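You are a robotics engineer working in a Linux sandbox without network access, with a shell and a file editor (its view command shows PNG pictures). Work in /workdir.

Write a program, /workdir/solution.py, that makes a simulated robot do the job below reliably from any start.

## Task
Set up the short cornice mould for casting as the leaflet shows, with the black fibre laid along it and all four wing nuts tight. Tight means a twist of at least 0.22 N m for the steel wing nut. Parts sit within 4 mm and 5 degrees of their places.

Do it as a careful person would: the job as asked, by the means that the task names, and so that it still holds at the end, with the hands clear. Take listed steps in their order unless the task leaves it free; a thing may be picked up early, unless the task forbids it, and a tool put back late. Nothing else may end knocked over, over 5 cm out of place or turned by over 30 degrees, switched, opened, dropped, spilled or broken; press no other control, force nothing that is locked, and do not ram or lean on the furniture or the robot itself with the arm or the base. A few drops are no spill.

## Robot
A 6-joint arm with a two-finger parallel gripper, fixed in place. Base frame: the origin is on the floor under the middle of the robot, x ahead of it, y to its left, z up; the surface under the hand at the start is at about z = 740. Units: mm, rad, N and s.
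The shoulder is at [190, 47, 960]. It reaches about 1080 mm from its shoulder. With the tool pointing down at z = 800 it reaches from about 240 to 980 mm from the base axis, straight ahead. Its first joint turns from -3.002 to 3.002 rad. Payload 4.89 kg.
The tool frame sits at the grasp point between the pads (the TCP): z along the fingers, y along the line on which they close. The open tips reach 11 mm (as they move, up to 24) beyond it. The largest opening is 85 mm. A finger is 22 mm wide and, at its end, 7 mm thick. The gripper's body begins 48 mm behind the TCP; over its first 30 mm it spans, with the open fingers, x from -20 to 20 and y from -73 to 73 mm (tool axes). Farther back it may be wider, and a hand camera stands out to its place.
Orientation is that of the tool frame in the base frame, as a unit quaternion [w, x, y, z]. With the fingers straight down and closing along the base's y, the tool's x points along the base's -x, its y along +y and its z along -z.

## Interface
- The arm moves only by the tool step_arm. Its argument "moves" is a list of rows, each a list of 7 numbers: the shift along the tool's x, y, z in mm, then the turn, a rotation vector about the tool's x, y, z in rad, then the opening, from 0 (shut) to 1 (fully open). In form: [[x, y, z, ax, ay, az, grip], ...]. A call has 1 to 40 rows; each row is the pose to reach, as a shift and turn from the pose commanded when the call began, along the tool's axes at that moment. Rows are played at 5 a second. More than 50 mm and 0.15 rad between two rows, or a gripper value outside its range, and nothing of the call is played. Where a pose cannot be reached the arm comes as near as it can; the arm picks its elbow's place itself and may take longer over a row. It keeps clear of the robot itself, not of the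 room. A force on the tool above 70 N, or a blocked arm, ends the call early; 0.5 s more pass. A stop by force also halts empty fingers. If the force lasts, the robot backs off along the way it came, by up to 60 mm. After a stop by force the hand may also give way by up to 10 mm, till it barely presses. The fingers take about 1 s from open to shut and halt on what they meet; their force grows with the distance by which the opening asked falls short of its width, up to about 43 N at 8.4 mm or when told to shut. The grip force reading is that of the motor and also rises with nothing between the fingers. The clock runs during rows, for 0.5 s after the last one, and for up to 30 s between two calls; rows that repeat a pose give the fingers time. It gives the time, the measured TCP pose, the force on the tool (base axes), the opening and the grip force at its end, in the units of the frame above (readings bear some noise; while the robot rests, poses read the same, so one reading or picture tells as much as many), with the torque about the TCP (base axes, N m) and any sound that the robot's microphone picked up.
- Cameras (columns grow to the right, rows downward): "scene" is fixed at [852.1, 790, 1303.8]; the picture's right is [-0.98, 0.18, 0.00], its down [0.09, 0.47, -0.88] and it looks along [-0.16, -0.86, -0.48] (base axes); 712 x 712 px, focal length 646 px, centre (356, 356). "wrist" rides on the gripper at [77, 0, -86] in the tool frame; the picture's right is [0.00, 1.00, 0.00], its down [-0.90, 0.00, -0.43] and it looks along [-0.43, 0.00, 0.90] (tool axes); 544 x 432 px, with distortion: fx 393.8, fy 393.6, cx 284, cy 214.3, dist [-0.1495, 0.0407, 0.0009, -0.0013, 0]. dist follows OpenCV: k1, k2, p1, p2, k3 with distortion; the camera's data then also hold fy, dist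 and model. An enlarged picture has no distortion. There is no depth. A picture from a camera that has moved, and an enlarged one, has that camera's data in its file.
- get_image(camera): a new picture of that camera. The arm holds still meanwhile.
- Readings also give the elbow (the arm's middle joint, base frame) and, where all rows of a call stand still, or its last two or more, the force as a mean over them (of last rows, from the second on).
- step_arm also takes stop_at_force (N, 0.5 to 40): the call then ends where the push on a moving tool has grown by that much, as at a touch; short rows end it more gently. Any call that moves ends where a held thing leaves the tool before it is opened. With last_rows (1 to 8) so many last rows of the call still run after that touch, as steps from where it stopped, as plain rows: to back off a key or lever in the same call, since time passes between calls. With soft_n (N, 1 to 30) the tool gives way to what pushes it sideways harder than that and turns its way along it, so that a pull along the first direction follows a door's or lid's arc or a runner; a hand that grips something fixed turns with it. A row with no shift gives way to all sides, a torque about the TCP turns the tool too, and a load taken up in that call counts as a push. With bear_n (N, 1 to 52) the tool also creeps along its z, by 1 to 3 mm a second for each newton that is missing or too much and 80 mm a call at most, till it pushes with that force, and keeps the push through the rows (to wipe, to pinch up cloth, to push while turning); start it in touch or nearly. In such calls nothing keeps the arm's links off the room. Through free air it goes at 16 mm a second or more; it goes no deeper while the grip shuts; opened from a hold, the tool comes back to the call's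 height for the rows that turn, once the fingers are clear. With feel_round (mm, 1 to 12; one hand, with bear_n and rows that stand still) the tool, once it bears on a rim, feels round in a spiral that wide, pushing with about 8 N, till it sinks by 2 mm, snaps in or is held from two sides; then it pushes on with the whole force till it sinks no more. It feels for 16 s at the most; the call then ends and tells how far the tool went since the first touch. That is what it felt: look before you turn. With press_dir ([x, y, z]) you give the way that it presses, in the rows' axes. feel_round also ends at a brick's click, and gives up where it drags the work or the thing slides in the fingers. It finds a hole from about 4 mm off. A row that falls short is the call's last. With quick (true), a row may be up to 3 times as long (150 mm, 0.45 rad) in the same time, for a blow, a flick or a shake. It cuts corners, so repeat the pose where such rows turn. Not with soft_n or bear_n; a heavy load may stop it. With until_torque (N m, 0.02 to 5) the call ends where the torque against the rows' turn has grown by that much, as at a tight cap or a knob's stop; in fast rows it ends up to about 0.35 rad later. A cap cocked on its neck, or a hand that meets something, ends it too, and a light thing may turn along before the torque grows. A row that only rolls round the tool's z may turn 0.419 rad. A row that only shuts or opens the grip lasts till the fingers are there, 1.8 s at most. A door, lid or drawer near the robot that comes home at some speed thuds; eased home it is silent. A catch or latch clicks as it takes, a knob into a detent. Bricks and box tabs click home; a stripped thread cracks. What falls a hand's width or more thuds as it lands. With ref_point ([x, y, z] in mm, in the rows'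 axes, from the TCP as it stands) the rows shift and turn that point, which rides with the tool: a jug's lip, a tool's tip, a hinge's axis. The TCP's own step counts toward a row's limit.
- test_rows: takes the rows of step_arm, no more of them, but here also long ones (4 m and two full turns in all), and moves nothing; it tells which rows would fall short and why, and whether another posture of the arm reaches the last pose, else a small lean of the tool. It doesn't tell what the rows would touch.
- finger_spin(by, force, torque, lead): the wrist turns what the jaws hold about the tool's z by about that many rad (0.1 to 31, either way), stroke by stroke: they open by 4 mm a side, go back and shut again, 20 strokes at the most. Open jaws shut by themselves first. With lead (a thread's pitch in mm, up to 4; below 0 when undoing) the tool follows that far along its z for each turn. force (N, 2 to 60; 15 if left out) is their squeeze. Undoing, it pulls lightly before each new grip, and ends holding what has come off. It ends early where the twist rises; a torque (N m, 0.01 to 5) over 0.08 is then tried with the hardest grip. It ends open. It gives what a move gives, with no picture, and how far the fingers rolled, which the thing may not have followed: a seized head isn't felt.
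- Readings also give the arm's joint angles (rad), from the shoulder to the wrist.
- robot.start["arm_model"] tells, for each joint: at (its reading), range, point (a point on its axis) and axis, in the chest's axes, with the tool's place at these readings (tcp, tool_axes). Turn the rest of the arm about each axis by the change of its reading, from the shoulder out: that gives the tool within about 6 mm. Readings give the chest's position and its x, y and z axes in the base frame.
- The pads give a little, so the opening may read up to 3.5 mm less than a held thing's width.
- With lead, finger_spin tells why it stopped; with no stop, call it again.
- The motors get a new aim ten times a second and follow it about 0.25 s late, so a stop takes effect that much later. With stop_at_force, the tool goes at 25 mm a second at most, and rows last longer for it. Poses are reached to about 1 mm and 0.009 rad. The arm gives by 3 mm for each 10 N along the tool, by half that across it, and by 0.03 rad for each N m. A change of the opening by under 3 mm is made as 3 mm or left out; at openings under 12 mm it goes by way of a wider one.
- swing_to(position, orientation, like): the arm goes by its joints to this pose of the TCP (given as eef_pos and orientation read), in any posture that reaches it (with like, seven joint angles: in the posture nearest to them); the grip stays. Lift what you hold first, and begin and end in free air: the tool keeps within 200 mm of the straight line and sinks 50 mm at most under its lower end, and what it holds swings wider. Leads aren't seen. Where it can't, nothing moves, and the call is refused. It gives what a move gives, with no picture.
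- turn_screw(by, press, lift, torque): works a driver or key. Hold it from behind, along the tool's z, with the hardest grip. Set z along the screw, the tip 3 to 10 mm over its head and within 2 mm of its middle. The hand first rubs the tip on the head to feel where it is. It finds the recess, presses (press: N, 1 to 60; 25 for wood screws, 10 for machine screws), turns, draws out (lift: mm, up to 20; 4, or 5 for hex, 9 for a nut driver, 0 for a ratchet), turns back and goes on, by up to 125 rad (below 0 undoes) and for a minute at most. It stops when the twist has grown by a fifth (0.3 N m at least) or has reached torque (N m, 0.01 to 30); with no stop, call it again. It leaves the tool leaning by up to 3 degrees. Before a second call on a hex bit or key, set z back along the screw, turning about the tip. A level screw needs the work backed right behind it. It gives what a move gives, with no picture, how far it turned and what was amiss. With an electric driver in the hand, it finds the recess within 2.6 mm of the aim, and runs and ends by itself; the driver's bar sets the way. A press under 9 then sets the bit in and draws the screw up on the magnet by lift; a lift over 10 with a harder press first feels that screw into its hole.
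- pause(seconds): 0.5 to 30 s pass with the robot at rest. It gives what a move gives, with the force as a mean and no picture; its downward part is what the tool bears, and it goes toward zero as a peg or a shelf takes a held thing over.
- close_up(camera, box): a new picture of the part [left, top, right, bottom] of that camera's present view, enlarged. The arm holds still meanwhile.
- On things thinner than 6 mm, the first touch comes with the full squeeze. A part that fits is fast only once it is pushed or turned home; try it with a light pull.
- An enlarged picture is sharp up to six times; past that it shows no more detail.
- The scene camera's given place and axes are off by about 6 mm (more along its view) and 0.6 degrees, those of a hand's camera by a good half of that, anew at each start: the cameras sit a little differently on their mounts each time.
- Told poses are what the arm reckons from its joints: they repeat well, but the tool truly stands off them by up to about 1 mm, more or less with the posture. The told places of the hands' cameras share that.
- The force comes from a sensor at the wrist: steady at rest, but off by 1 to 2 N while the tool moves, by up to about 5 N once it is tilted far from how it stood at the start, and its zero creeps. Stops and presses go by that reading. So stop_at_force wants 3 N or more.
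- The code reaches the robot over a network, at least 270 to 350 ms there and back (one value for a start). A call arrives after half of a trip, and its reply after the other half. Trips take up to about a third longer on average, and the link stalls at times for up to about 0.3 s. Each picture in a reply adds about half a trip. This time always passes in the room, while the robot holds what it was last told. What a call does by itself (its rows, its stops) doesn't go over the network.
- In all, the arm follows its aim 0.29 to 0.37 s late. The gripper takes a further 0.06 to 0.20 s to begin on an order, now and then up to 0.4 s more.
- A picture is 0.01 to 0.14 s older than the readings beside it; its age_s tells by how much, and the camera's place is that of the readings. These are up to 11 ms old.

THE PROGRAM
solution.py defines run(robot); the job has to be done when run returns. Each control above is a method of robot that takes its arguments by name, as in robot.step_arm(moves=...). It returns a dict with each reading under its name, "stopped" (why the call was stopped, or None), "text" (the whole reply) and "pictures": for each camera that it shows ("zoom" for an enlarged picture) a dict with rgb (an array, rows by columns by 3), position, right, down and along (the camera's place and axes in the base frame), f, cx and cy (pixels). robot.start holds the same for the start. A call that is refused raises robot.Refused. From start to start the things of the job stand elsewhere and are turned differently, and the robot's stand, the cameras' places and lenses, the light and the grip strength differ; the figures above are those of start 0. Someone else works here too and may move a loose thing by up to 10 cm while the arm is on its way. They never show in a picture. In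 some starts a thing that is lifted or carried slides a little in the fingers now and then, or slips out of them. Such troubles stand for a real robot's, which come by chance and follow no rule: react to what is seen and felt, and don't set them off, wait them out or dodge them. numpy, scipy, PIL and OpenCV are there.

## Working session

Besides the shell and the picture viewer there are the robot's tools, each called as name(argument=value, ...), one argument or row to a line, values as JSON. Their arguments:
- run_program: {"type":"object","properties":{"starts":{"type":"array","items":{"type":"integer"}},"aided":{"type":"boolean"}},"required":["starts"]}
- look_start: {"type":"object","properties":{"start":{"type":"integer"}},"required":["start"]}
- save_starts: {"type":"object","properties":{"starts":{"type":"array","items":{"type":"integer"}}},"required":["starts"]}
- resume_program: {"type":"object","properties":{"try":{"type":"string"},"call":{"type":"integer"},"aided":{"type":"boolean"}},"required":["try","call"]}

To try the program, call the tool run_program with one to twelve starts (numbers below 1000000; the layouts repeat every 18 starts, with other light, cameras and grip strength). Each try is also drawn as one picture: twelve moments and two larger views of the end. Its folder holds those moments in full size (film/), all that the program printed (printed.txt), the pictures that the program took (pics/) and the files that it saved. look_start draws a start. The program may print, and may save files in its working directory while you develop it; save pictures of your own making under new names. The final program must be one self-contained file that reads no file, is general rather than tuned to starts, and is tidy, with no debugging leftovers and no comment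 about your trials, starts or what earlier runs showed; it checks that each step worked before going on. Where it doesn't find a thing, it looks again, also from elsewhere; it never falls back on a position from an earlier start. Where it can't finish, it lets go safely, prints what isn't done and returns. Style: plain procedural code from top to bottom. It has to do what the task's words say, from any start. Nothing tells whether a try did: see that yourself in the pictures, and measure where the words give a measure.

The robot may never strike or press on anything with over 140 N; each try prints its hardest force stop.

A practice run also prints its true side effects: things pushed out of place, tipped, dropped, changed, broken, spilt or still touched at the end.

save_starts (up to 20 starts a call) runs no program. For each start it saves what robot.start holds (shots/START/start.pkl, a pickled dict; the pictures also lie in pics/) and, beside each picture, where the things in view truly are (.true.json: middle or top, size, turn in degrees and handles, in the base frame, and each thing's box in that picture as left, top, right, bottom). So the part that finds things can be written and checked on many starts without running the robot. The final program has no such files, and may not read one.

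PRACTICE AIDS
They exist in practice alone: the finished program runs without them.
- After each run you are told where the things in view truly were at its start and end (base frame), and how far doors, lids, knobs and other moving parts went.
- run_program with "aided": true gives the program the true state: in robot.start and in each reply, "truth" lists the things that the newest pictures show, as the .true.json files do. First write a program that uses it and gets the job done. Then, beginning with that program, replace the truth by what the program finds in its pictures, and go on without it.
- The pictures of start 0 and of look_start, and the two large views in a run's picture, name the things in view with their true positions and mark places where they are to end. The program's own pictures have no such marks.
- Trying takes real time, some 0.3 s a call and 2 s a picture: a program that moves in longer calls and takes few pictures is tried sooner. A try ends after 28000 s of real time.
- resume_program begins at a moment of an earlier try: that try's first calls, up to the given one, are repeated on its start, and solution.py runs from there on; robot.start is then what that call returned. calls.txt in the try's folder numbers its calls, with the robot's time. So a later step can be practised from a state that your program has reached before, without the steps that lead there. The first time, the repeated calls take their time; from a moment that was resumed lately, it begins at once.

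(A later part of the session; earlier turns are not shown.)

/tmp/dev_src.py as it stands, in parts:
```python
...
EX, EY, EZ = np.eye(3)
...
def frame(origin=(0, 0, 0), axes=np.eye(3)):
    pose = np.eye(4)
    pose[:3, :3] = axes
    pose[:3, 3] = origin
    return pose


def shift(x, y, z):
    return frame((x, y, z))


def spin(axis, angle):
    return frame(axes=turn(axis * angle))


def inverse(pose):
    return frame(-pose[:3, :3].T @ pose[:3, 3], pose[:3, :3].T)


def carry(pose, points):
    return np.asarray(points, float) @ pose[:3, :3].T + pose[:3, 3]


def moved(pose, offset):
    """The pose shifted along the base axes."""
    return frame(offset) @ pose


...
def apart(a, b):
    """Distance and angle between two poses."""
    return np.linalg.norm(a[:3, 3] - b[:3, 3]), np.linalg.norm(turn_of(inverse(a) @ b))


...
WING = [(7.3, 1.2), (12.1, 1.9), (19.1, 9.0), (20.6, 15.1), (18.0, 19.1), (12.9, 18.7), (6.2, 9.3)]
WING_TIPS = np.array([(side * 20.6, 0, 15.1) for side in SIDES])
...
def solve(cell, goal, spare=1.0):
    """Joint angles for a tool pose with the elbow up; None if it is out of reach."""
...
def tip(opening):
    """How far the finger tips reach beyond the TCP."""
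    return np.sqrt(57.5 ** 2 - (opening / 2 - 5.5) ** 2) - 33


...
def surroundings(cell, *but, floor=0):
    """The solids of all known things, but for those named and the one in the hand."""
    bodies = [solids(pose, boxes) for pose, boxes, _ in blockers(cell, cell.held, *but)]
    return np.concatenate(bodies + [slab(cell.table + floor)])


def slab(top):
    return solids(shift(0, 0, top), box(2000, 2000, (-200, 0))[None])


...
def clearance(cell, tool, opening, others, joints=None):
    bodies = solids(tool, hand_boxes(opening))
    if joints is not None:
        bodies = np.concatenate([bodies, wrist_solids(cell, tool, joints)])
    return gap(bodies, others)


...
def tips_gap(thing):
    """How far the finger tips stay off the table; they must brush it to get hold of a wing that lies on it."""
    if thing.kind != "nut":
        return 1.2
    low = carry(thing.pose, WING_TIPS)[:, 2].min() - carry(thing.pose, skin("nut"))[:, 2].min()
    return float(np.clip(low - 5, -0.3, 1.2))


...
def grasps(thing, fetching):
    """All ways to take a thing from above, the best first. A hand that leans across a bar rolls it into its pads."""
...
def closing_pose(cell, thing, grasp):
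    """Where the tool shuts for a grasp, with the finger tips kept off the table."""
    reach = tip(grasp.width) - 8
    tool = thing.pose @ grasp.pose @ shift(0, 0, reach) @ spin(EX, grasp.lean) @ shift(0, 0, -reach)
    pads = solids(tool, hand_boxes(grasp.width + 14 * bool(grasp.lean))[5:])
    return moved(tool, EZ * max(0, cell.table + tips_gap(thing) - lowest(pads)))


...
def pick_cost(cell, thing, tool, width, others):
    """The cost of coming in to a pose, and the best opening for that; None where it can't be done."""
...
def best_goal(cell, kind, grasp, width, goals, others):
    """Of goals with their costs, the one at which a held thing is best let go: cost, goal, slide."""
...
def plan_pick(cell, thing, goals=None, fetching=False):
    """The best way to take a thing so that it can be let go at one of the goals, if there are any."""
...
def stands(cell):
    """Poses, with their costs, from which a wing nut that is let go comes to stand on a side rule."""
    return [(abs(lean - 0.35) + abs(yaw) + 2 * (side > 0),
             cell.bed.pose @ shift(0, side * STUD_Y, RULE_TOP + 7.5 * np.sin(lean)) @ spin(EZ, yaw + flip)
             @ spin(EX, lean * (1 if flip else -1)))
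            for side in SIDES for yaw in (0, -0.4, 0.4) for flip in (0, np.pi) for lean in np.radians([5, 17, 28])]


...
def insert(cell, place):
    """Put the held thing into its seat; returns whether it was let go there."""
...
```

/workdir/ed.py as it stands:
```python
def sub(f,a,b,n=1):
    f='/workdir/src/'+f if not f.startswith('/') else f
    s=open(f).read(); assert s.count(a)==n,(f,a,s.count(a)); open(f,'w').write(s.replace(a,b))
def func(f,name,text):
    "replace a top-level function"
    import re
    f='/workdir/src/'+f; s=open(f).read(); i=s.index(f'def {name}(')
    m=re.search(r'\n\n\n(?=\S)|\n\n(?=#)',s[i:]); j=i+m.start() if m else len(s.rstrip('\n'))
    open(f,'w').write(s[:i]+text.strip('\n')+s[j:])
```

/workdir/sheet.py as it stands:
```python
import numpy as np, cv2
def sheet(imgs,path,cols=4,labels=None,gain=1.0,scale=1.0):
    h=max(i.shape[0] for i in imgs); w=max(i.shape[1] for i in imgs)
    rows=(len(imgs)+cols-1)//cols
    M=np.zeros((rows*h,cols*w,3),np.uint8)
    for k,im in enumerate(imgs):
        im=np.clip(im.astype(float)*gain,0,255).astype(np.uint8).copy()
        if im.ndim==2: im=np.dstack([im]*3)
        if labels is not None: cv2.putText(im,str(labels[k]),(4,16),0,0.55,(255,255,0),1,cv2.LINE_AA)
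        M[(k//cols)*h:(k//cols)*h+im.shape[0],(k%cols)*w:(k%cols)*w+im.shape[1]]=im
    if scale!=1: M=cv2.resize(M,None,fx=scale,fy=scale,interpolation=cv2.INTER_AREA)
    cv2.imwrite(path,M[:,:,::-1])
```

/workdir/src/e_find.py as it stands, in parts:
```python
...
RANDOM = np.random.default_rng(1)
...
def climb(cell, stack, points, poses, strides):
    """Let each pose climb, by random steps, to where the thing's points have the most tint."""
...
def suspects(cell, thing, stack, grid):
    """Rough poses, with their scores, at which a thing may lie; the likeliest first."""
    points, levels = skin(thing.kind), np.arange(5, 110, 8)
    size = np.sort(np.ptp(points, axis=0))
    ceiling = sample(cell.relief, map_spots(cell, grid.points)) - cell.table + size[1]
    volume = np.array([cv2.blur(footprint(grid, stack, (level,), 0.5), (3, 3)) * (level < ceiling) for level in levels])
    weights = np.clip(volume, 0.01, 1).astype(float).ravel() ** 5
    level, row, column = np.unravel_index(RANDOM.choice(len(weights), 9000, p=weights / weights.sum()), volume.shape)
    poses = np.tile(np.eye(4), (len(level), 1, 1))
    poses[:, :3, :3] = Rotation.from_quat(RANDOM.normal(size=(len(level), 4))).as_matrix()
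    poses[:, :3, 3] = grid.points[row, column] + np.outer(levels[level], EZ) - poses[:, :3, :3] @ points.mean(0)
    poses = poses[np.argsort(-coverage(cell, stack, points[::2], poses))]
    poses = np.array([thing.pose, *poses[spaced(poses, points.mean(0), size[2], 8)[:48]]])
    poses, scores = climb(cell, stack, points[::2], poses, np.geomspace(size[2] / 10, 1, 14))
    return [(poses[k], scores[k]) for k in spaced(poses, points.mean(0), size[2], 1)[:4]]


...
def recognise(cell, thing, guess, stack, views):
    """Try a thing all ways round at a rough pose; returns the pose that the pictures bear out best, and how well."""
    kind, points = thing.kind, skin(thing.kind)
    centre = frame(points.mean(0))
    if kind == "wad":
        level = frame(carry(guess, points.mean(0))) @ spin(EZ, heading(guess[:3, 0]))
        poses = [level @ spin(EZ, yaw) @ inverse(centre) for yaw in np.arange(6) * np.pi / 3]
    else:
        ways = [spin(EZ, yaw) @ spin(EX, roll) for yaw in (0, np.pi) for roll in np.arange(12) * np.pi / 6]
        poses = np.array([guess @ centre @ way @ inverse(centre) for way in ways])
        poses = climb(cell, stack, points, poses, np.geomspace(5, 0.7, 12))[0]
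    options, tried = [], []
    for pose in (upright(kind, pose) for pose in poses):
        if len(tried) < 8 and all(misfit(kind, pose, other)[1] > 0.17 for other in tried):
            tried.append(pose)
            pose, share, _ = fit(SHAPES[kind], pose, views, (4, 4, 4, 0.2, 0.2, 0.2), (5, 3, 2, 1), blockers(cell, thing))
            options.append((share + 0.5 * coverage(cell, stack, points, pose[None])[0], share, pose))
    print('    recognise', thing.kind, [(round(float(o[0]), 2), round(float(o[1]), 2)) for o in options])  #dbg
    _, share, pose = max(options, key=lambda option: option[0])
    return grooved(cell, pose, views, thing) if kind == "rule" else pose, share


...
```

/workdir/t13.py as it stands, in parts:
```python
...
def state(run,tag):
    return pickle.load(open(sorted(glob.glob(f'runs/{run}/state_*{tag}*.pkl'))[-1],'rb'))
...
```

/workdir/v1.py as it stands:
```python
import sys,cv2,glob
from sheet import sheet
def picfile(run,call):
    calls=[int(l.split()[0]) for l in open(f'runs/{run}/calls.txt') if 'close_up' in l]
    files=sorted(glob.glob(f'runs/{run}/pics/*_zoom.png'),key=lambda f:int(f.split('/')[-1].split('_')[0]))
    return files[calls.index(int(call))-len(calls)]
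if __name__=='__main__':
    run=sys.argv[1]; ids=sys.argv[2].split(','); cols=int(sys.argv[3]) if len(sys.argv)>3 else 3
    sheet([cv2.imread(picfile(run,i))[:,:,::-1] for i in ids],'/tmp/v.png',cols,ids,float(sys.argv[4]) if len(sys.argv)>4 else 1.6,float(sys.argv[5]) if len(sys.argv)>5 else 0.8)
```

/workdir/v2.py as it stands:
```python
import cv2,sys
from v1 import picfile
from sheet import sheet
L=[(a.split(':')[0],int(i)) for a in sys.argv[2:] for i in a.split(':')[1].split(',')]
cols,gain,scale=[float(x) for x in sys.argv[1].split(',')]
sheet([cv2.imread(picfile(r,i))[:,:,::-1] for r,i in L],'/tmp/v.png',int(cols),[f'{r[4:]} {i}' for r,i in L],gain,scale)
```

```bash
cd /workdir && cat > /tmp/e.py <<'E'
import sys; sys.path.insert(0,'/workdir')
from ed import *
sub('e_find.py','np.geomspace(size[2] / 10, 1, 14))','np.geomspace(size[2] / 10 + 3, 0.8, 36))')
sub('e_find.py','''        poses = np.array([guess @ centre @ way @ inverse(centre) for way in ways])
        poses = climb(cell, stack, points, poses, np.geomspace(5, 0.7, 12))[0]
''','''        if kind in ("nut", "pin"):
            ways += [frame(axes=axes) for axes in Rotation.from_quat(RANDOM.normal(size=(60, 4))).as_matrix()]
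        poses = np.array([guess @ centre @ way @ inverse(centre) for way in ways])
        poses = climb(cell, stack, points, poses, np.geomspace(6, 0.6, 24))[0]
''')
sub('e_find.py','len(tried) < 8 and','len(tried) < 12 and')
E
python3 /tmp/e.py; python3 t23.py
```

```text
0 0.2s [([362.0, -123.0, -13.0], [-0.6, 0.2, 0.8], 0.59)]
0 0.4s [([362.0, -124.0, -14.0], [-0.6, 0.2, 0.8], 0.59), ([314.0, -142.0, -10.0], [0.0, 1.0, 0.0], 0.0)]
    recognise nut [(1.15, 0.87), (0.79, 0.58), (0.86, 0.59), (0.92, 0.67), (0.82, 0.55), (0.83, 0.61), (0.93, 0.7), (0.83, 0.57), (0.86, 0.59), (0.83, 0.57), (0.82, 0.58), (0.88, 0.61)]
[ 359.65 -122.27   -6.84] [-0.02 -0.87 -0.49] 0.8682634730538922
1 0.4s [([527.0, -43.0, -4.0], [-0.1, -0.7, -0.7], 0.61), ([644.0, -56.0, -5.0], [0.7, -0.7, 0.2], 0.43), ([368.0, 313.0, 0.0], [0.6, -0.7, -0.3], 0.36), ([416.0, 389.0, -5.0], [-0.5, -0.8, -0.2], 0.34)]
1 0.8s [([524.0, -45.0, -0.0], [0.3, 0.7, -0.7], 0.6), ([642.0, -73.0, -4.0], [-0.7, -0.7, 0.1], 0.43), ([401.0, 396.0, -11.0], [0.5, -0.8, 0.2], 0.38), ([368.0, 313.0, 0.0], [0.7, -0.7, -0.3], 0.36)]
    recognise nut [(0.93, 0.79), (1.06, 0.84), (1.01, 0.77), (0.99, 0.75), (0.93, 0.69), (0.91, 0.71), (0.93, 0.7), (0.83, 0.66), (0.95, 0.73), (1.06, 0.86), (0.93, 0.7), (0.83, 0.61)]
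[528.79 -42.97  -6.66] [ 0.04 -0.65 -0.76] 0.8557692307692307
2 0.2s [([471.0, -136.0, -4.0], [0.0, 0.7, -0.7], 0.74)]
2 0.4s [([471.0, -135.0, -3.0], [-0.0, -0.6, -0.8], 0.74)]
    recognise nut [(1.21, 0.88), (1.2, 0.87), (1.2, 0.86), (0.91, 0.62), (0.76, 0.57), (1.2, 0.87), (0.94, 0.69), (0.83, 0.57), (0.85, 0.64), (0.91, 0.7), (0.87, 0.68), (0.78, 0.62)]
[ 471.6  -139.11   -7.27] [-0.   -0.86 -0.51] 0.8754448398576512
```

```bash
cd /workdir && cat > t24.py <<'E'
from t13 import *
from collections import Counter
cell,places,n=state('031_start55','near_left_wing')
t=min([t for t in cell.things if t.kind=='nut'],key=lambda t:np.linalg.norm((inverse(cell.bed.pose)@t.pose)[:2,3]-(470,-136)))
for ang in (90,120,140,180):
  out=[]
  for yaw in range(0,360,45):
    t.pose=cell.bed.pose@shift(529,-78,0)@spin(EZ,np.radians(yaw))@spin(EX,np.radians(ang))
    pts=carry(t.pose,[(x,y,z) for x,z in WING for y in (-1.5,1.5)]+[(7.5*np.cos(a),7.5*np.sin(a),0) for a in np.arange(12)*np.pi/6]+[(6.2*np.cos(a),6.2*np.sin(a),9.4) for a in np.arange(12)*np.pi/6])
    t.pose=moved(t.pose,EZ*(cell.table-pts[:,2].min()))
    p=plan_pick(cell,t,stands(cell))
    if p:
        tool=closing_pose(cell,t,p.grasp); x,_,z=carry(inverse(tool)@t.pose,WING_TIPS).T
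        out.append(f'c{p.cost:.1f} t{np.degrees(np.arccos(min(1,-tool[2,2]))):.0f} b{11-abs(x).max():.1f}/{tip(41)-z.max():.1f}{"R" if p.grasp.rough else ""}')
    else: out.append('-')
  print(ang,*out,sep=' | ')
  G=grasps(t,False); print('   ',sorted(Counter(int(round(np.degrees(np.arccos(gr.pose[2,2])))) for gr in G).items()), tips_gap(t))
E
python3 t24.py
```

```text
90 | c1.7 t0 b11.0/6.2 | c1.7 t0 b11.0/6.2 | c1.7 t0 b11.0/6.2 | c1.6 t0 b11.0/6.2 | c1.7 t0 b11.0/6.2 | c1.7 t0 b11.0/6.2 | c1.7 t0 b11.0/6.2 | c2.1 t0 b11.0/6.2
    [(40, 4), (50, 6), (60, 6), (70, 10), (80, 16), (90, 20), (100, 16), (110, 10), (120, 6), (130, 6), (140, 4)] 1.2
120 | - | - | - | - | - | - | - | -
    [(20, 2), (30, 2), (40, 2), (50, 6), (60, 10), (70, 6), (80, 2), (90, 2), (100, 2)] -0.3
140 | - | - | - | - | - | - | - | -
    [(0, 2), (10, 2), (20, 2), (30, 8), (40, 20), (50, 8), (60, 2), (70, 2), (80, 2)] -0.3
180 | - | - | - | - | - | - | - | -
    [(0, 20), (10, 20), (20, 4), (30, 4), (40, 4), (50, 8)] -0.3
```

```bash
cd /workdir && cat >> t24.py <<'E'
t.pose=cell.bed.pose@shift(529,-78,0)@spin(EZ,0)@spin(EX,np.radians(120))
pts=carry(t.pose,[(x,y,z) for x,z in WING for y in (-1.5,1.5)]+[(6.2*np.cos(a),6.2*np.sin(a),9.4) for a in np.arange(12)*np.pi/6])
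t.pose=moved(t.pose,EZ*(cell.table-pts[:,2].min())); others=surroundings(cell,t,floor=-3)
for gr in grasps(t,False):
    if gr.pose[2,2]<0.2:
        tool=closing_pose(cell,t,gr); held=inverse(t.pose)@tool
        print(round(gr.cost,1),gr.pose[:3,3],gr.pose[:3,2],apart(held,gr.pose)[0],pick_cost(cell,t,tool,41,others[:-1]),clearance(cell,tool,41,slab(cell.table),solve(cell,tool)),bool(best_goal(cell,'nut',held,41,stands(cell),others)))
E
python3 t24.py | tail -6
```

```text
3.5 [ 0.   19.2   4.94] [-0.   -0.98  0.17] 7.251578871881141e-14 (np.float64(0.9435669472394399), np.int64(61)) 0.09157718903003342 False
3.5 [ 0.   19.2   4.94] [-0.   -0.98  0.17] 7.251578871881141e-14 (np.float64(0.9766567421041932), np.int64(61)) 0.09157718903003342 False
3.7 [ 0.   20.49  7.03] [-0. -1. -0.] 9.761735806958018e-14 (np.float64(1.090979189209986), np.int64(61)) 0.09157718902997658 False
3.7 [ 0.   20.49  7.03] [-0. -1. -0.] 9.761735806958018e-14 (np.float64(1.1239133681395246), np.int64(61)) 0.09157718902997658 False
4.4 [ 0.   21.01  9.28] [-0.   -0.98 -0.17] 1.3423998561157956e-13 (np.float64(1.2906068886390207), np.int64(61)) 0.091577189030005 False
4.4 [ 0.   21.01  9.28] [-0.   -0.98 -0.17] 1.3423998561157956e-13 (np.float64(1.3242090819955126), np.int64(61)) 0.091577189030005 False
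```

```bash
cd /workdir && grep "found bridge" runs/031_start67/log.txt; python3 v2.py 3,1.3,0.8 031_start67:90,92,94
```

```text
  found bridge 0.75 0.95 [-320.7   83.3  -16.9] up [-0.  0.  1.]
  found bridge 0.68 0.98 [-190.9   61.9  -15.6] up [-0. -0.  1.]
```

```bash
cd /workdir && ls && wc -l src/*.py && cat cfg.json && cat mk.sh
```

```text
__pycache__
ba.py
ba0.pkl
cfg.json
d0.pkl
data
dev.py
ed.py
keep_029.py
lg.sh
lib.py
m1.pkl
m1.py
m2.py
mk.sh
pics
rect.py
runs
sheet.py
shots
solution.py
src
src_029
start0
t1.py
t10.py
t11.py
t12.py
t13.py
t14.py
t15.py
t16.py
t17.py
t18.py
t19.py
t2.py
t20.py
t21.py
t22.py
t23.py
t24.py
t3.py
t4.py
t5.py
t6.py
t7.py
t8.py
t9.py
v
v1.py
v2.py
x1.py
x10.py
x11.py
x2.py
x20.py
x21.py
x3.py
x4.py
x5.py
x6.py
x7.py
x8.py
x9.py
x_common.py
x_dev.py
    70 src/a_geometry.py
   117 src/b_shapes.py
   161 src/c_fit.py
   194 src/d_arm.py
   408 src/e_find.py
   157 src/f_move.py
   296 src/g_plan.py
   257 src/h_look.py
   278 src/i_handle.py
   157 src/j_nut.py
    87 src/k_run.py
  2182 total
{"state":"/workdir/runs/031_start55/state_0204_far_right_wing_nut.pkl","methods":["fork","boss","single","fork24","thick"]}
#!/bin/bash
# mk.sh upto extra.py : build solution.py from src parts (letters <= upto) plus a dev script
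cd /workdir; : > solution.py
for f in src/*.py; do b=$(basename $f); [[ "${b:0:1}" > "$1" ]] || cat $f >> solution.py; done
shift; for f in "$@"; do cat $f >> solution.py; done
python3 -m py_compile solution.py
```

```bash
cd /workdir && cat src/a_geometry.py src/b_shapes.py src/c_fit.py
```

```text
import functools
import math
from types import SimpleNamespace

import cv2
import numpy as np
from scipy.spatial.transform import Rotation

EX, EY, EZ = np.eye(3)


# ---------------------------------------------------------------- frames

def unit(v):
    return v / np.linalg.norm(v, axis=-1, keepdims=True)


def turn(vector):
    return Rotation.from_rotvec(vector).as_matrix()


def turn_of(matrix):
    return Rotation.from_matrix(matrix[:3, :3]).as_rotvec()


def frame(origin=(0, 0, 0), axes=np.eye(3)):
    pose = np.eye(4)
    pose[:3, :3] = axes
    pose[:3, 3] = origin
    return pose


def shift(x, y, z):
    return frame((x, y, z))


def spin(axis, angle):
    return frame(axes=turn(axis * angle))


def inverse(pose):
    return frame(-pose[:3, :3].T @ pose[:3, 3], pose[:3, :3].T)


def carry(pose, points):
    return np.asarray(points, float) @ pose[:3, :3].T + pose[:3, 3]


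def moved(pose, offset):
    """The pose shifted along the base axes."""
    return frame(offset) @ pose


def heading(vector):
    return np.arctan2(vector[1], vector[0])


def wrap(angle, period=2 * np.pi):
    return (angle + period / 2) % period - period / 2


def apart(a, b):
    """Distance and angle between two poses."""
    return np.linalg.norm(a[:3, 3] - b[:3, 3]), np.linalg.norm(turn_of(inverse(a) @ b))


def blend(a, b, share):
    return frame(a[:3, 3] + share * (b[:3, 3] - a[:3, 3]),
                 a[:3, :3] @ turn(share * turn_of(inverse(a) @ b)))


# ---------------------------------------------------------------- shapes
# A shape lists straight edges (ends and the normals of the two faces), rings
# (centre, axis, radius, hollow), cones (two centres, two radii), the points that
# span a rounded body, and the boxes (low and high corner) that fill it.

def prism(outline, axis, low, high):
    """Outward edges of an anticlockwise outline drawn out along an axis."""
    u, v, w = np.roll(np.eye(3), -axis - 1, axis=0)
    bends = [a * u + b * v for a, b in outline]
    edges = []
    for before, here, after in zip(np.roll(bends, 1, 0), bends, np.roll(bends, -1, 0)):
        side, last = unit(np.cross(after - here, w)), unit(np.cross(here - before, w))
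        edges.append((here + low * w, after + low * w, side, -w))
        edges.append((here + high * w, after + high * w, side, w))
        if np.cross(last, side) @ w > 0:
            edges.append((here + low * w, here + high * w, last, side))
    return edges


def rectangle(a, b):
    return [(-a, -b), (a, -b), (a, b), (-a, b)]


def mirrored(half):
    """An outline from its right half, given from bottom to top."""
    return list(half) + [(-a, b) for a, b in reversed(half)]


def box(x, y, z):
    """Corners of a box; a single number stands for a span from minus to plus."""
    return np.array([(-s, s) if np.isscalar(s) else sorted(s) for s in (x, y, z)], float).T


def corners(boxes):
    picks = np.indices((2, 2, 2)).reshape(3, -1).T
    return boxes[:, picks, [0, 1, 2]]


def shape(edges=(), rings=(), cones=(), boxes=(), body=()):
    return {"edges": np.array(edges, float).reshape(-1, 4, 3), "rings": list(rings), "cones": list(cones),
            "body": np.array(body, float), "boxes": np.array(boxes, float).reshape(-1, 2, 3)}


def point(x, y, z):
    return np.array([x, y, z], float)


SIDES = (-1, 1)
STUD_X, STUD_Y, STUD_TOP = 108.3, 75.0, 48.0
PEG_X, GROOVE_X, NOTCH_Y, PIN_Y = 50.0, 157.1, 41.1, 20.0
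PLATE, RULE_TOP, NOTCH_Z, BRIDGE_TOP = 18.0, 42.0, 36.0, 30.0
STUDS = [point(a * STUD_X, b * STUD_Y, STUD_TOP) for a in SIDES for b in SIDES]
WING = [(7.3, 1.2), (12.1, 1.9), (19.1, 9.0), (20.6, 15.1), (18.0, 19.1), (12.9, 18.7), (6.2, 9.3)]
WING_TIPS = np.array([(side * 20.6, 0, 15.1) for side in SIDES])
# A wad's oval cross-sections: x, slant, y, half width, z, half height.
OVALS = [(-36.7, -1.1, -0.5, 7.5, 5.1, 2.8), (-32.4, -0.9, -1.8, 15.0, 5.4, 7.6), (-21.7, 3.5, -0.1, 20.1, 3.4, 20.1),
         (-7.5, 4.7, 0.1, 22.2, 4.3, 17.7), (6.2, 3.3, -0.6, 19.2, 3.3, 19.4), (26.6, 4.1, -1.9, 7.3, 10.4, 8.3),
         (36.5, 0.9, -0.2, 3.9, 5.5, 2.1)]
TEARDROP = [(x + side * slant, y + side * width) for side in SIDES for x, slant, y, width, _, _ in OVALS[::-side]]
SLOPE = point(0, np.cos(np.pi / 3), np.sin(np.pi / 3))
SHEET = [point(a * 210, 0, 6) + b * SLOPE for a, b in ((-1, 0), (1, 0), (1, 300), (-1, 300))]

SHAPES = {
    "bed": shape(
        prism(rectangle(200, 100), 2, -PLATE, 0),
        [(s, EZ, 3.2, False) for s in STUDS]
        + [(point(a * 190.8, b * 50, 0.1), EZ, 4.0, False) for a in SIDES for b in SIDES],
        [(s * (1, 1, 0), s - EZ, 3.9, 3.9) for s in STUDS],
        [box(200, 100, (-PLATE, 0))] + [box(150, y, (0, z)) for y, z in ((59, 17), (48, 22), (36, 27), (22, 31.5))]
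        + [box(4, 4, (-STUD_TOP, 0)) + s for s in STUDS]),
    "rule": shape(
        prism(mirrored([(180, -15), (180, 15), (164, 15), (164, 8), (150.3, 8), (150.3, 15)]),
              2, 0, RULE_TOP),
        [(point(a * STUD_X, 0, z), n * EZ, 4.6, True) for a in SIDES for z, n in ((RULE_TOP, 1), (0, -1))]
        + [(point(a * PEG_X, 0, 54), EZ, 2.1, False) for a in SIDES],
        [(point(a * PEG_X, 0, RULE_TOP), point(a * PEG_X, 0, 53), 3, 3) for a in SIDES],
        [box(150.3, 15, (0, RULE_TOP)), box(180, (-15, 8), (0, RULE_TOP))]
        + [box((a * 164, a * 180), 15, (0, RULE_TOP)) for a in SIDES]
        + [box(3, 3, (RULE_TOP, 54)) + a * PEG_X * EX for a in SIDES]),
    "grooves": shape(
        [(point(a * x, y, RULE_TOP), point(a * u, v, RULE_TOP), EZ, EZ) for a in SIDES
         for x, y, u, v in ((150.3, 14, 150.3, 9), (151.3, 8, 163, 8), (164, 9, 164, 14))]),
    "stop": shape(
        prism([(b, a) for a, b in reversed(mirrored(
            [(65, 0), (65, 48), (49.3, 48), (49.3, NOTCH_Z), (32.9, NOTCH_Z), (32.9, 48)]))], 1, -6, 6),
        boxes=[box(65, 6, (0, NOTCH_Z)), box(33, 6, (0, 48))]
        + [box((a * 49, a * 65), 6, (0, 48)) for a in SIDES]),
    "lath": shape(prism(rectangle(174, 7), 2, 0, 20), boxes=[box(174, 7, (0, 20))]),
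    "bridge": shape(
        prism([(b, a) for a, b in reversed(mirrored(
            [(60, 16), (60, 0), (87, 0), (87, BRIDGE_TOP)]))], 1, -9, 9),
        [(point(a * x, 0, z), n * EZ, r, True) for a in SIDES for x, r, low in ((STUD_Y, 3.8, 0), (PIN_Y, 3.2, 16))
         for z, n in ((BRIDGE_TOP, 1), (low, -1))],
        boxes=[box(87, 9, (16, BRIDGE_TOP))] + [box((a * 60, a * 87), 9, (0, 16)) for a in SIDES]),
    "pin": shape(
        rings=[(47 * EZ, EZ, 6.5, False), (32 * EZ, -EZ, 6.9, False), (0 * EZ, -EZ, 2.8, False)],
        cones=[(0 * EZ, 32 * EZ, 3, 3), (32 * EZ, 46 * EZ, 7, 7)],
        boxes=[box(3, 3, (0, 32)), box(7, 7, (32, 47))]),
    "nut": shape(
        [e for a in SIDES for e in prism([(z, a * x) for x, z in WING[::-a]], 1, -1.5, 1.5)],
        [(0 * EZ, -EZ, 7.5, False), (0 * EZ, -EZ, 4.2, True), (9.4 * EZ, EZ, 6.2, False), (9.4 * EZ, EZ, 4.2, True)],
        [(0 * EZ, 9.4 * EZ, 7.5, 6.2)],
        [box(6.5, 6.5, (0, 9.4))] + [box((a * 6, a * 20.6), 1.5, (2, 19)) for a in SIDES]),
    "wad": shape(
        body=[(x + slant * np.cos(a), y + width * np.cos(a), np.clip(z + height * np.sin(a), 0.5, 19.5))
              for x, slant, y, width, z, height in OVALS for a in np.arange(12) * np.pi / 6],
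        boxes=[box((-36, 22), 12, (0, 15)), box((-26, 6), 19, (0, 12)), box((-24, 10), 13, (0, 19)),
               box((22, 37), 6, (0, 12))]),
    "rack": shape(prism(rectangle(85, 21), 2, 0, 40), boxes=[box(85, 21, (0, 40))]),
    "berth": shape(boxes=[box(330, (135, 450), (-PLATE, 120)), box(330, (200, 450), (-PLATE, 270))]),
    "leaflet": shape(
        [(a, b, -SLOPE * EY, EZ) for a, b in zip(SHEET, np.roll(SHEET, -1, 0))],
        boxes=[box(211, (0, 220), (0, 6))]
        + [box(211, (y, y + 16), (y * 1.73, y * 1.73 + 26)) for y in range(0, 150, 10)] + [box(20, (100, 220), (0, 200))]),
}


# ---------------------------------------------------------------- fitting shapes to pictures

def project(view, points):
    """Pixels and depths of points given in the base frame."""
    local = carry(inverse(view["eye"]), points)
    depth = np.maximum(local[..., 2:], 1.0)
    return local[..., :2] / depth * view["f"] + view["centre"], local[..., 2]


def rays(view, pixels):
    flat = (np.asarray(pixels, float) - view["centre"]) / view["f"]
    return np.concatenate([flat, np.ones_like(flat[..., :1])], -1) @ view["eye"][:3, :3].T


def on_level(view, pixels, z):
    way, eye = rays(view, pixels), view["eye"][:3, 3]
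    return eye + way * (z - eye[2]) / np.minimum(way[..., 2:], -1e-3)


def in_picture(view, pixels, margin=0):
    size = np.array(view["rgb"].shape[1::-1]) - 1
    return np.all((pixels >= margin) & (pixels <= size - margin), axis=-1)


def sample(image, pixels):
    grid = pixels.reshape(len(pixels), -1, 2).astype(np.float32)
    values = cv2.remap(image, grid, None, cv2.INTER_LINEAR, borderMode=cv2.BORDER_REPLICATE)
    return values.reshape(pixels.shape[:-1] + image.shape[2:])


def hidden(eye, points, boxes, grow=0.0):
    """Which points have one of the boxes between them and the eye."""
    if not len(boxes):
        return np.zeros(len(points), bool)
    way = (points - eye)[:, None, None, :]
    way = np.where(abs(way) < 1e-9, 1e-9, way)
    t = (boxes + np.array([[-grow], [grow]]) - eye) / way
    enter, leave = t.min(2).max(2), t.max(2).min(2)
    return ((enter < leave) & (enter < 1) & (leave > 0)).any(1)


def outline(form, eye, spacing):
    """Points and directions along the edges of a shape that an eye sees."""
    points, ways = [np.zeros((0, 3))], [np.zeros((0, 3))]

    def line(a, b, gap):
        count = max(2, int(np.linalg.norm(b - a) / gap))
        points.append(a + np.outer((np.arange(count) + 0.5) / count, b - a))
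        ways.append(np.tile(unit(b - a), (count, 1)))

    for a, b, one, other in form["edges"]:
        if max(one @ (eye - a), other @ (eye - a)) > 0:
            line(a, b, spacing * np.clip(np.linalg.norm(b - a) / 40, 0.4, 1.5))
    for centre, axis, radius, hollow in form["rings"]:
        angles = np.arange(24) * np.pi / 12
        first = unit(np.cross(axis, (0.6, 0.8, 0.0)))
        spokes = np.outer(np.cos(angles), first) + np.outer(np.sin(angles), np.cross(axis, first))
        sight = unit(eye - centre)
        seen = np.full(24, axis @ sight > 0.15) | ((spokes @ sight > 0.15) & (not hollow))
        points.append(centre + radius * spokes[seen])
        ways.append(np.cross(axis, spokes[seen]))
    for a, b, ra, rb in form["cones"]:
        side = np.cross(unit(b - a), unit(eye - a))
        if np.linalg.norm(side) > 0.15:
            for sign in SIDES:
                line(a + sign * ra * unit(side), b + sign * rb * unit(side), spacing * 0.6)
    if len(form["body"]):
        sights = unit(form["body"] - eye)
        across = np.linalg.svd(sights)[2]
        flat = sights @ across[1:].T / (sights @ across[:1].T)
        rim = form["body"][cv2.convexHull(flat.astype(np.float32), returnPoints=False)[:, 0]]
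        for a, b in zip(rim, np.roll(rim, -1, 0)):
            line(a, b, spacing)
        return np.vstack(points), np.vstack(ways)
    points, ways = np.vstack(points), np.vstack(ways)
    seen = ~hidden(eye, points + 2 * unit(eye - points), form["boxes"], -0.3)
    return points[seen], ways[seen]


def find_edges(form, pose, view, reach, blockers):
    """For points on a shape's outline: the strongest colour steps within reach (mm) across it."""
    eye = view["eye"][:3, 3]
    local = carry(inverse(pose), eye)
    points, ways = outline(form, local, np.clip(10 * np.linalg.norm(local) / view["f"], 1.5, 6))
    world = carry(pose, points)
    pixels, depth = project(view, world)
    along = project(view, carry(pose, points + 0.1 * ways))[0] - pixels
    scale = view["f"] / np.maximum(depth, 1)
    keep = (depth > 30) & in_picture(view, pixels, 5) & (np.linalg.norm(along, axis=1) > 0.015 * scale)
    for place, boxes, grow in blockers + view["blockers"]:
        back = inverse(place)
        keep[keep] = ~hidden(carry(back, eye), carry(back, world[keep]), boxes, grow)
    if keep.sum() < 3:
        return None
    points, pixels, scale, along = points[keep], pixels[keep], scale[keep], unit(along[keep])
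    across = along[:, ::-1] * (1, -1)
    pitch = np.maximum(reach * scale / 14, 0.5)
    steps = pitch[:, None] * np.arange(-17, 18)
    spots = pixels[:, None] + steps[..., None] * across[:, None]
    colours = sum(sample(view["soft"], spots + k * along[:, None]) for k in (-3, -1.5, 0, 1.5, 3)) / 5
    slope = np.linalg.norm(colours[:, 2:] - colours[:, :-2], axis=2) / np.minimum(2 * pitch[:, None], 3)
    left, middle, right = slope[:, :-2], slope[:, 1:-1], slope[:, 2:]
    peaks = np.where((middle > left) & (middle >= right), middle, 0)
    offsets = steps[:, 2:-2] + pitch[:, None] * 0.5 * (left - right) / np.minimum(left - 2 * middle + right, -1e-6)
    order = np.argsort(-peaks, axis=1)[:, :4]
    peaks, offsets = np.take_along_axis(peaks, order, 1), np.take_along_axis(offsets, order, 1)
    strength = peaks ** 2 / (peaks ** 2 + EDGE_STEP ** 2) * np.sqrt(peaks / (peaks[:, :1] + 1e-6))
    return {"view": view, "points": points, "across": across, "scale": scale, "strength": strength,
            "found": np.sum(pixels * across, 1)[:, None] + offsets}


EDGE_STEP = 3.0


def edge_terms(edge, pose, mount):
    """Misses (mm) of the found steps, and their slopes by the pose and by the camera's mount."""
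    view = edge["view"]
    relative = inverse(view["eye"] @ mount) @ pose
    local = carry(relative, edge["points"])
    flat = local[:, :2] / local[:, 2:]
    place = np.sum((flat * view["f"] + view["centre"]) * edge["across"], 1)
    slope = np.c_[edge["across"], -np.sum(flat * edge["across"], 1)]
    own = slope @ relative[:3, :3]
    rows = np.c_[own, np.cross(edge["points"], own), -slope, -np.cross(local, slope)]
    return (edge["found"] - place[:, None]) / edge["scale"][:, None], rows


def fit(form, pose, views, give, reaches=(4, 2, 1), blockers=(), mount_give=None, axes=None):
    """Fit a shape's edges to pictures.

    give is how far the pose may be off: three shifts and three turns, along its own axes or along those given.
    Returns the pose, the share of the outline that was found, and a correction of the
    camera's mount (where mount_give allows one).
    """
    give = np.maximum(np.r_[give, np.zeros(6) if mount_give is None else mount_give], 1e-5)
    basis = np.eye(12)
    if axes is not None:
        basis[:3, :3] = basis[3:6, 3:6] = axes.T @ pose[:3, :3]
    stiffness = basis.T @ np.diag(give ** -2) @ basis
    total, mount, share = np.zeros(12), np.eye(4), 0.0
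    for reach in reaches:
        edges = [find_edges(form, pose, dict(view, eye=view["eye"] @ mount), reach, list(blockers))
                 for view in views]
        edges = [dict(edge, view=view) for edge, view in zip(edges, views) if edge]
        if not edges:
            return pose, 0.0, mount
        strength = np.vstack([edge["strength"] for edge in edges])
        pixel = 1 / np.concatenate([edge["scale"] for edge in edges])[:, None]
        for spread in reach * np.array([0.6, 0.5, 0.4, 0.3, 0.25, 0.2, 0.2]):
            misses, rows = (np.vstack(part) for part in zip(*[edge_terms(e, pose, mount) for e in edges]))
            weight = strength * np.exp(-0.5 * misses ** 2 / (spread ** 2 + (0.6 * pixel) ** 2))
            weight = weight / (weight.sum(1, keepdims=True) + 0.3) / (0.5 ** 2 + pixel ** 2)
            normal = rows.T @ (rows * weight.sum(1, keepdims=True)) + stiffness
            step = np.linalg.solve(normal, rows.T @ np.sum(weight * misses, 1) - stiffness @ total)
            total += step
            pose = pose @ frame(step[:3], turn(step[3:6]))
            mount = mount @ frame(step[6:9], turn(step[9:]))
        share = np.mean(((abs(misses) < 0.35 + pixel) & (strength > 0.25)).any(1))
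    return pose, share, mount
```

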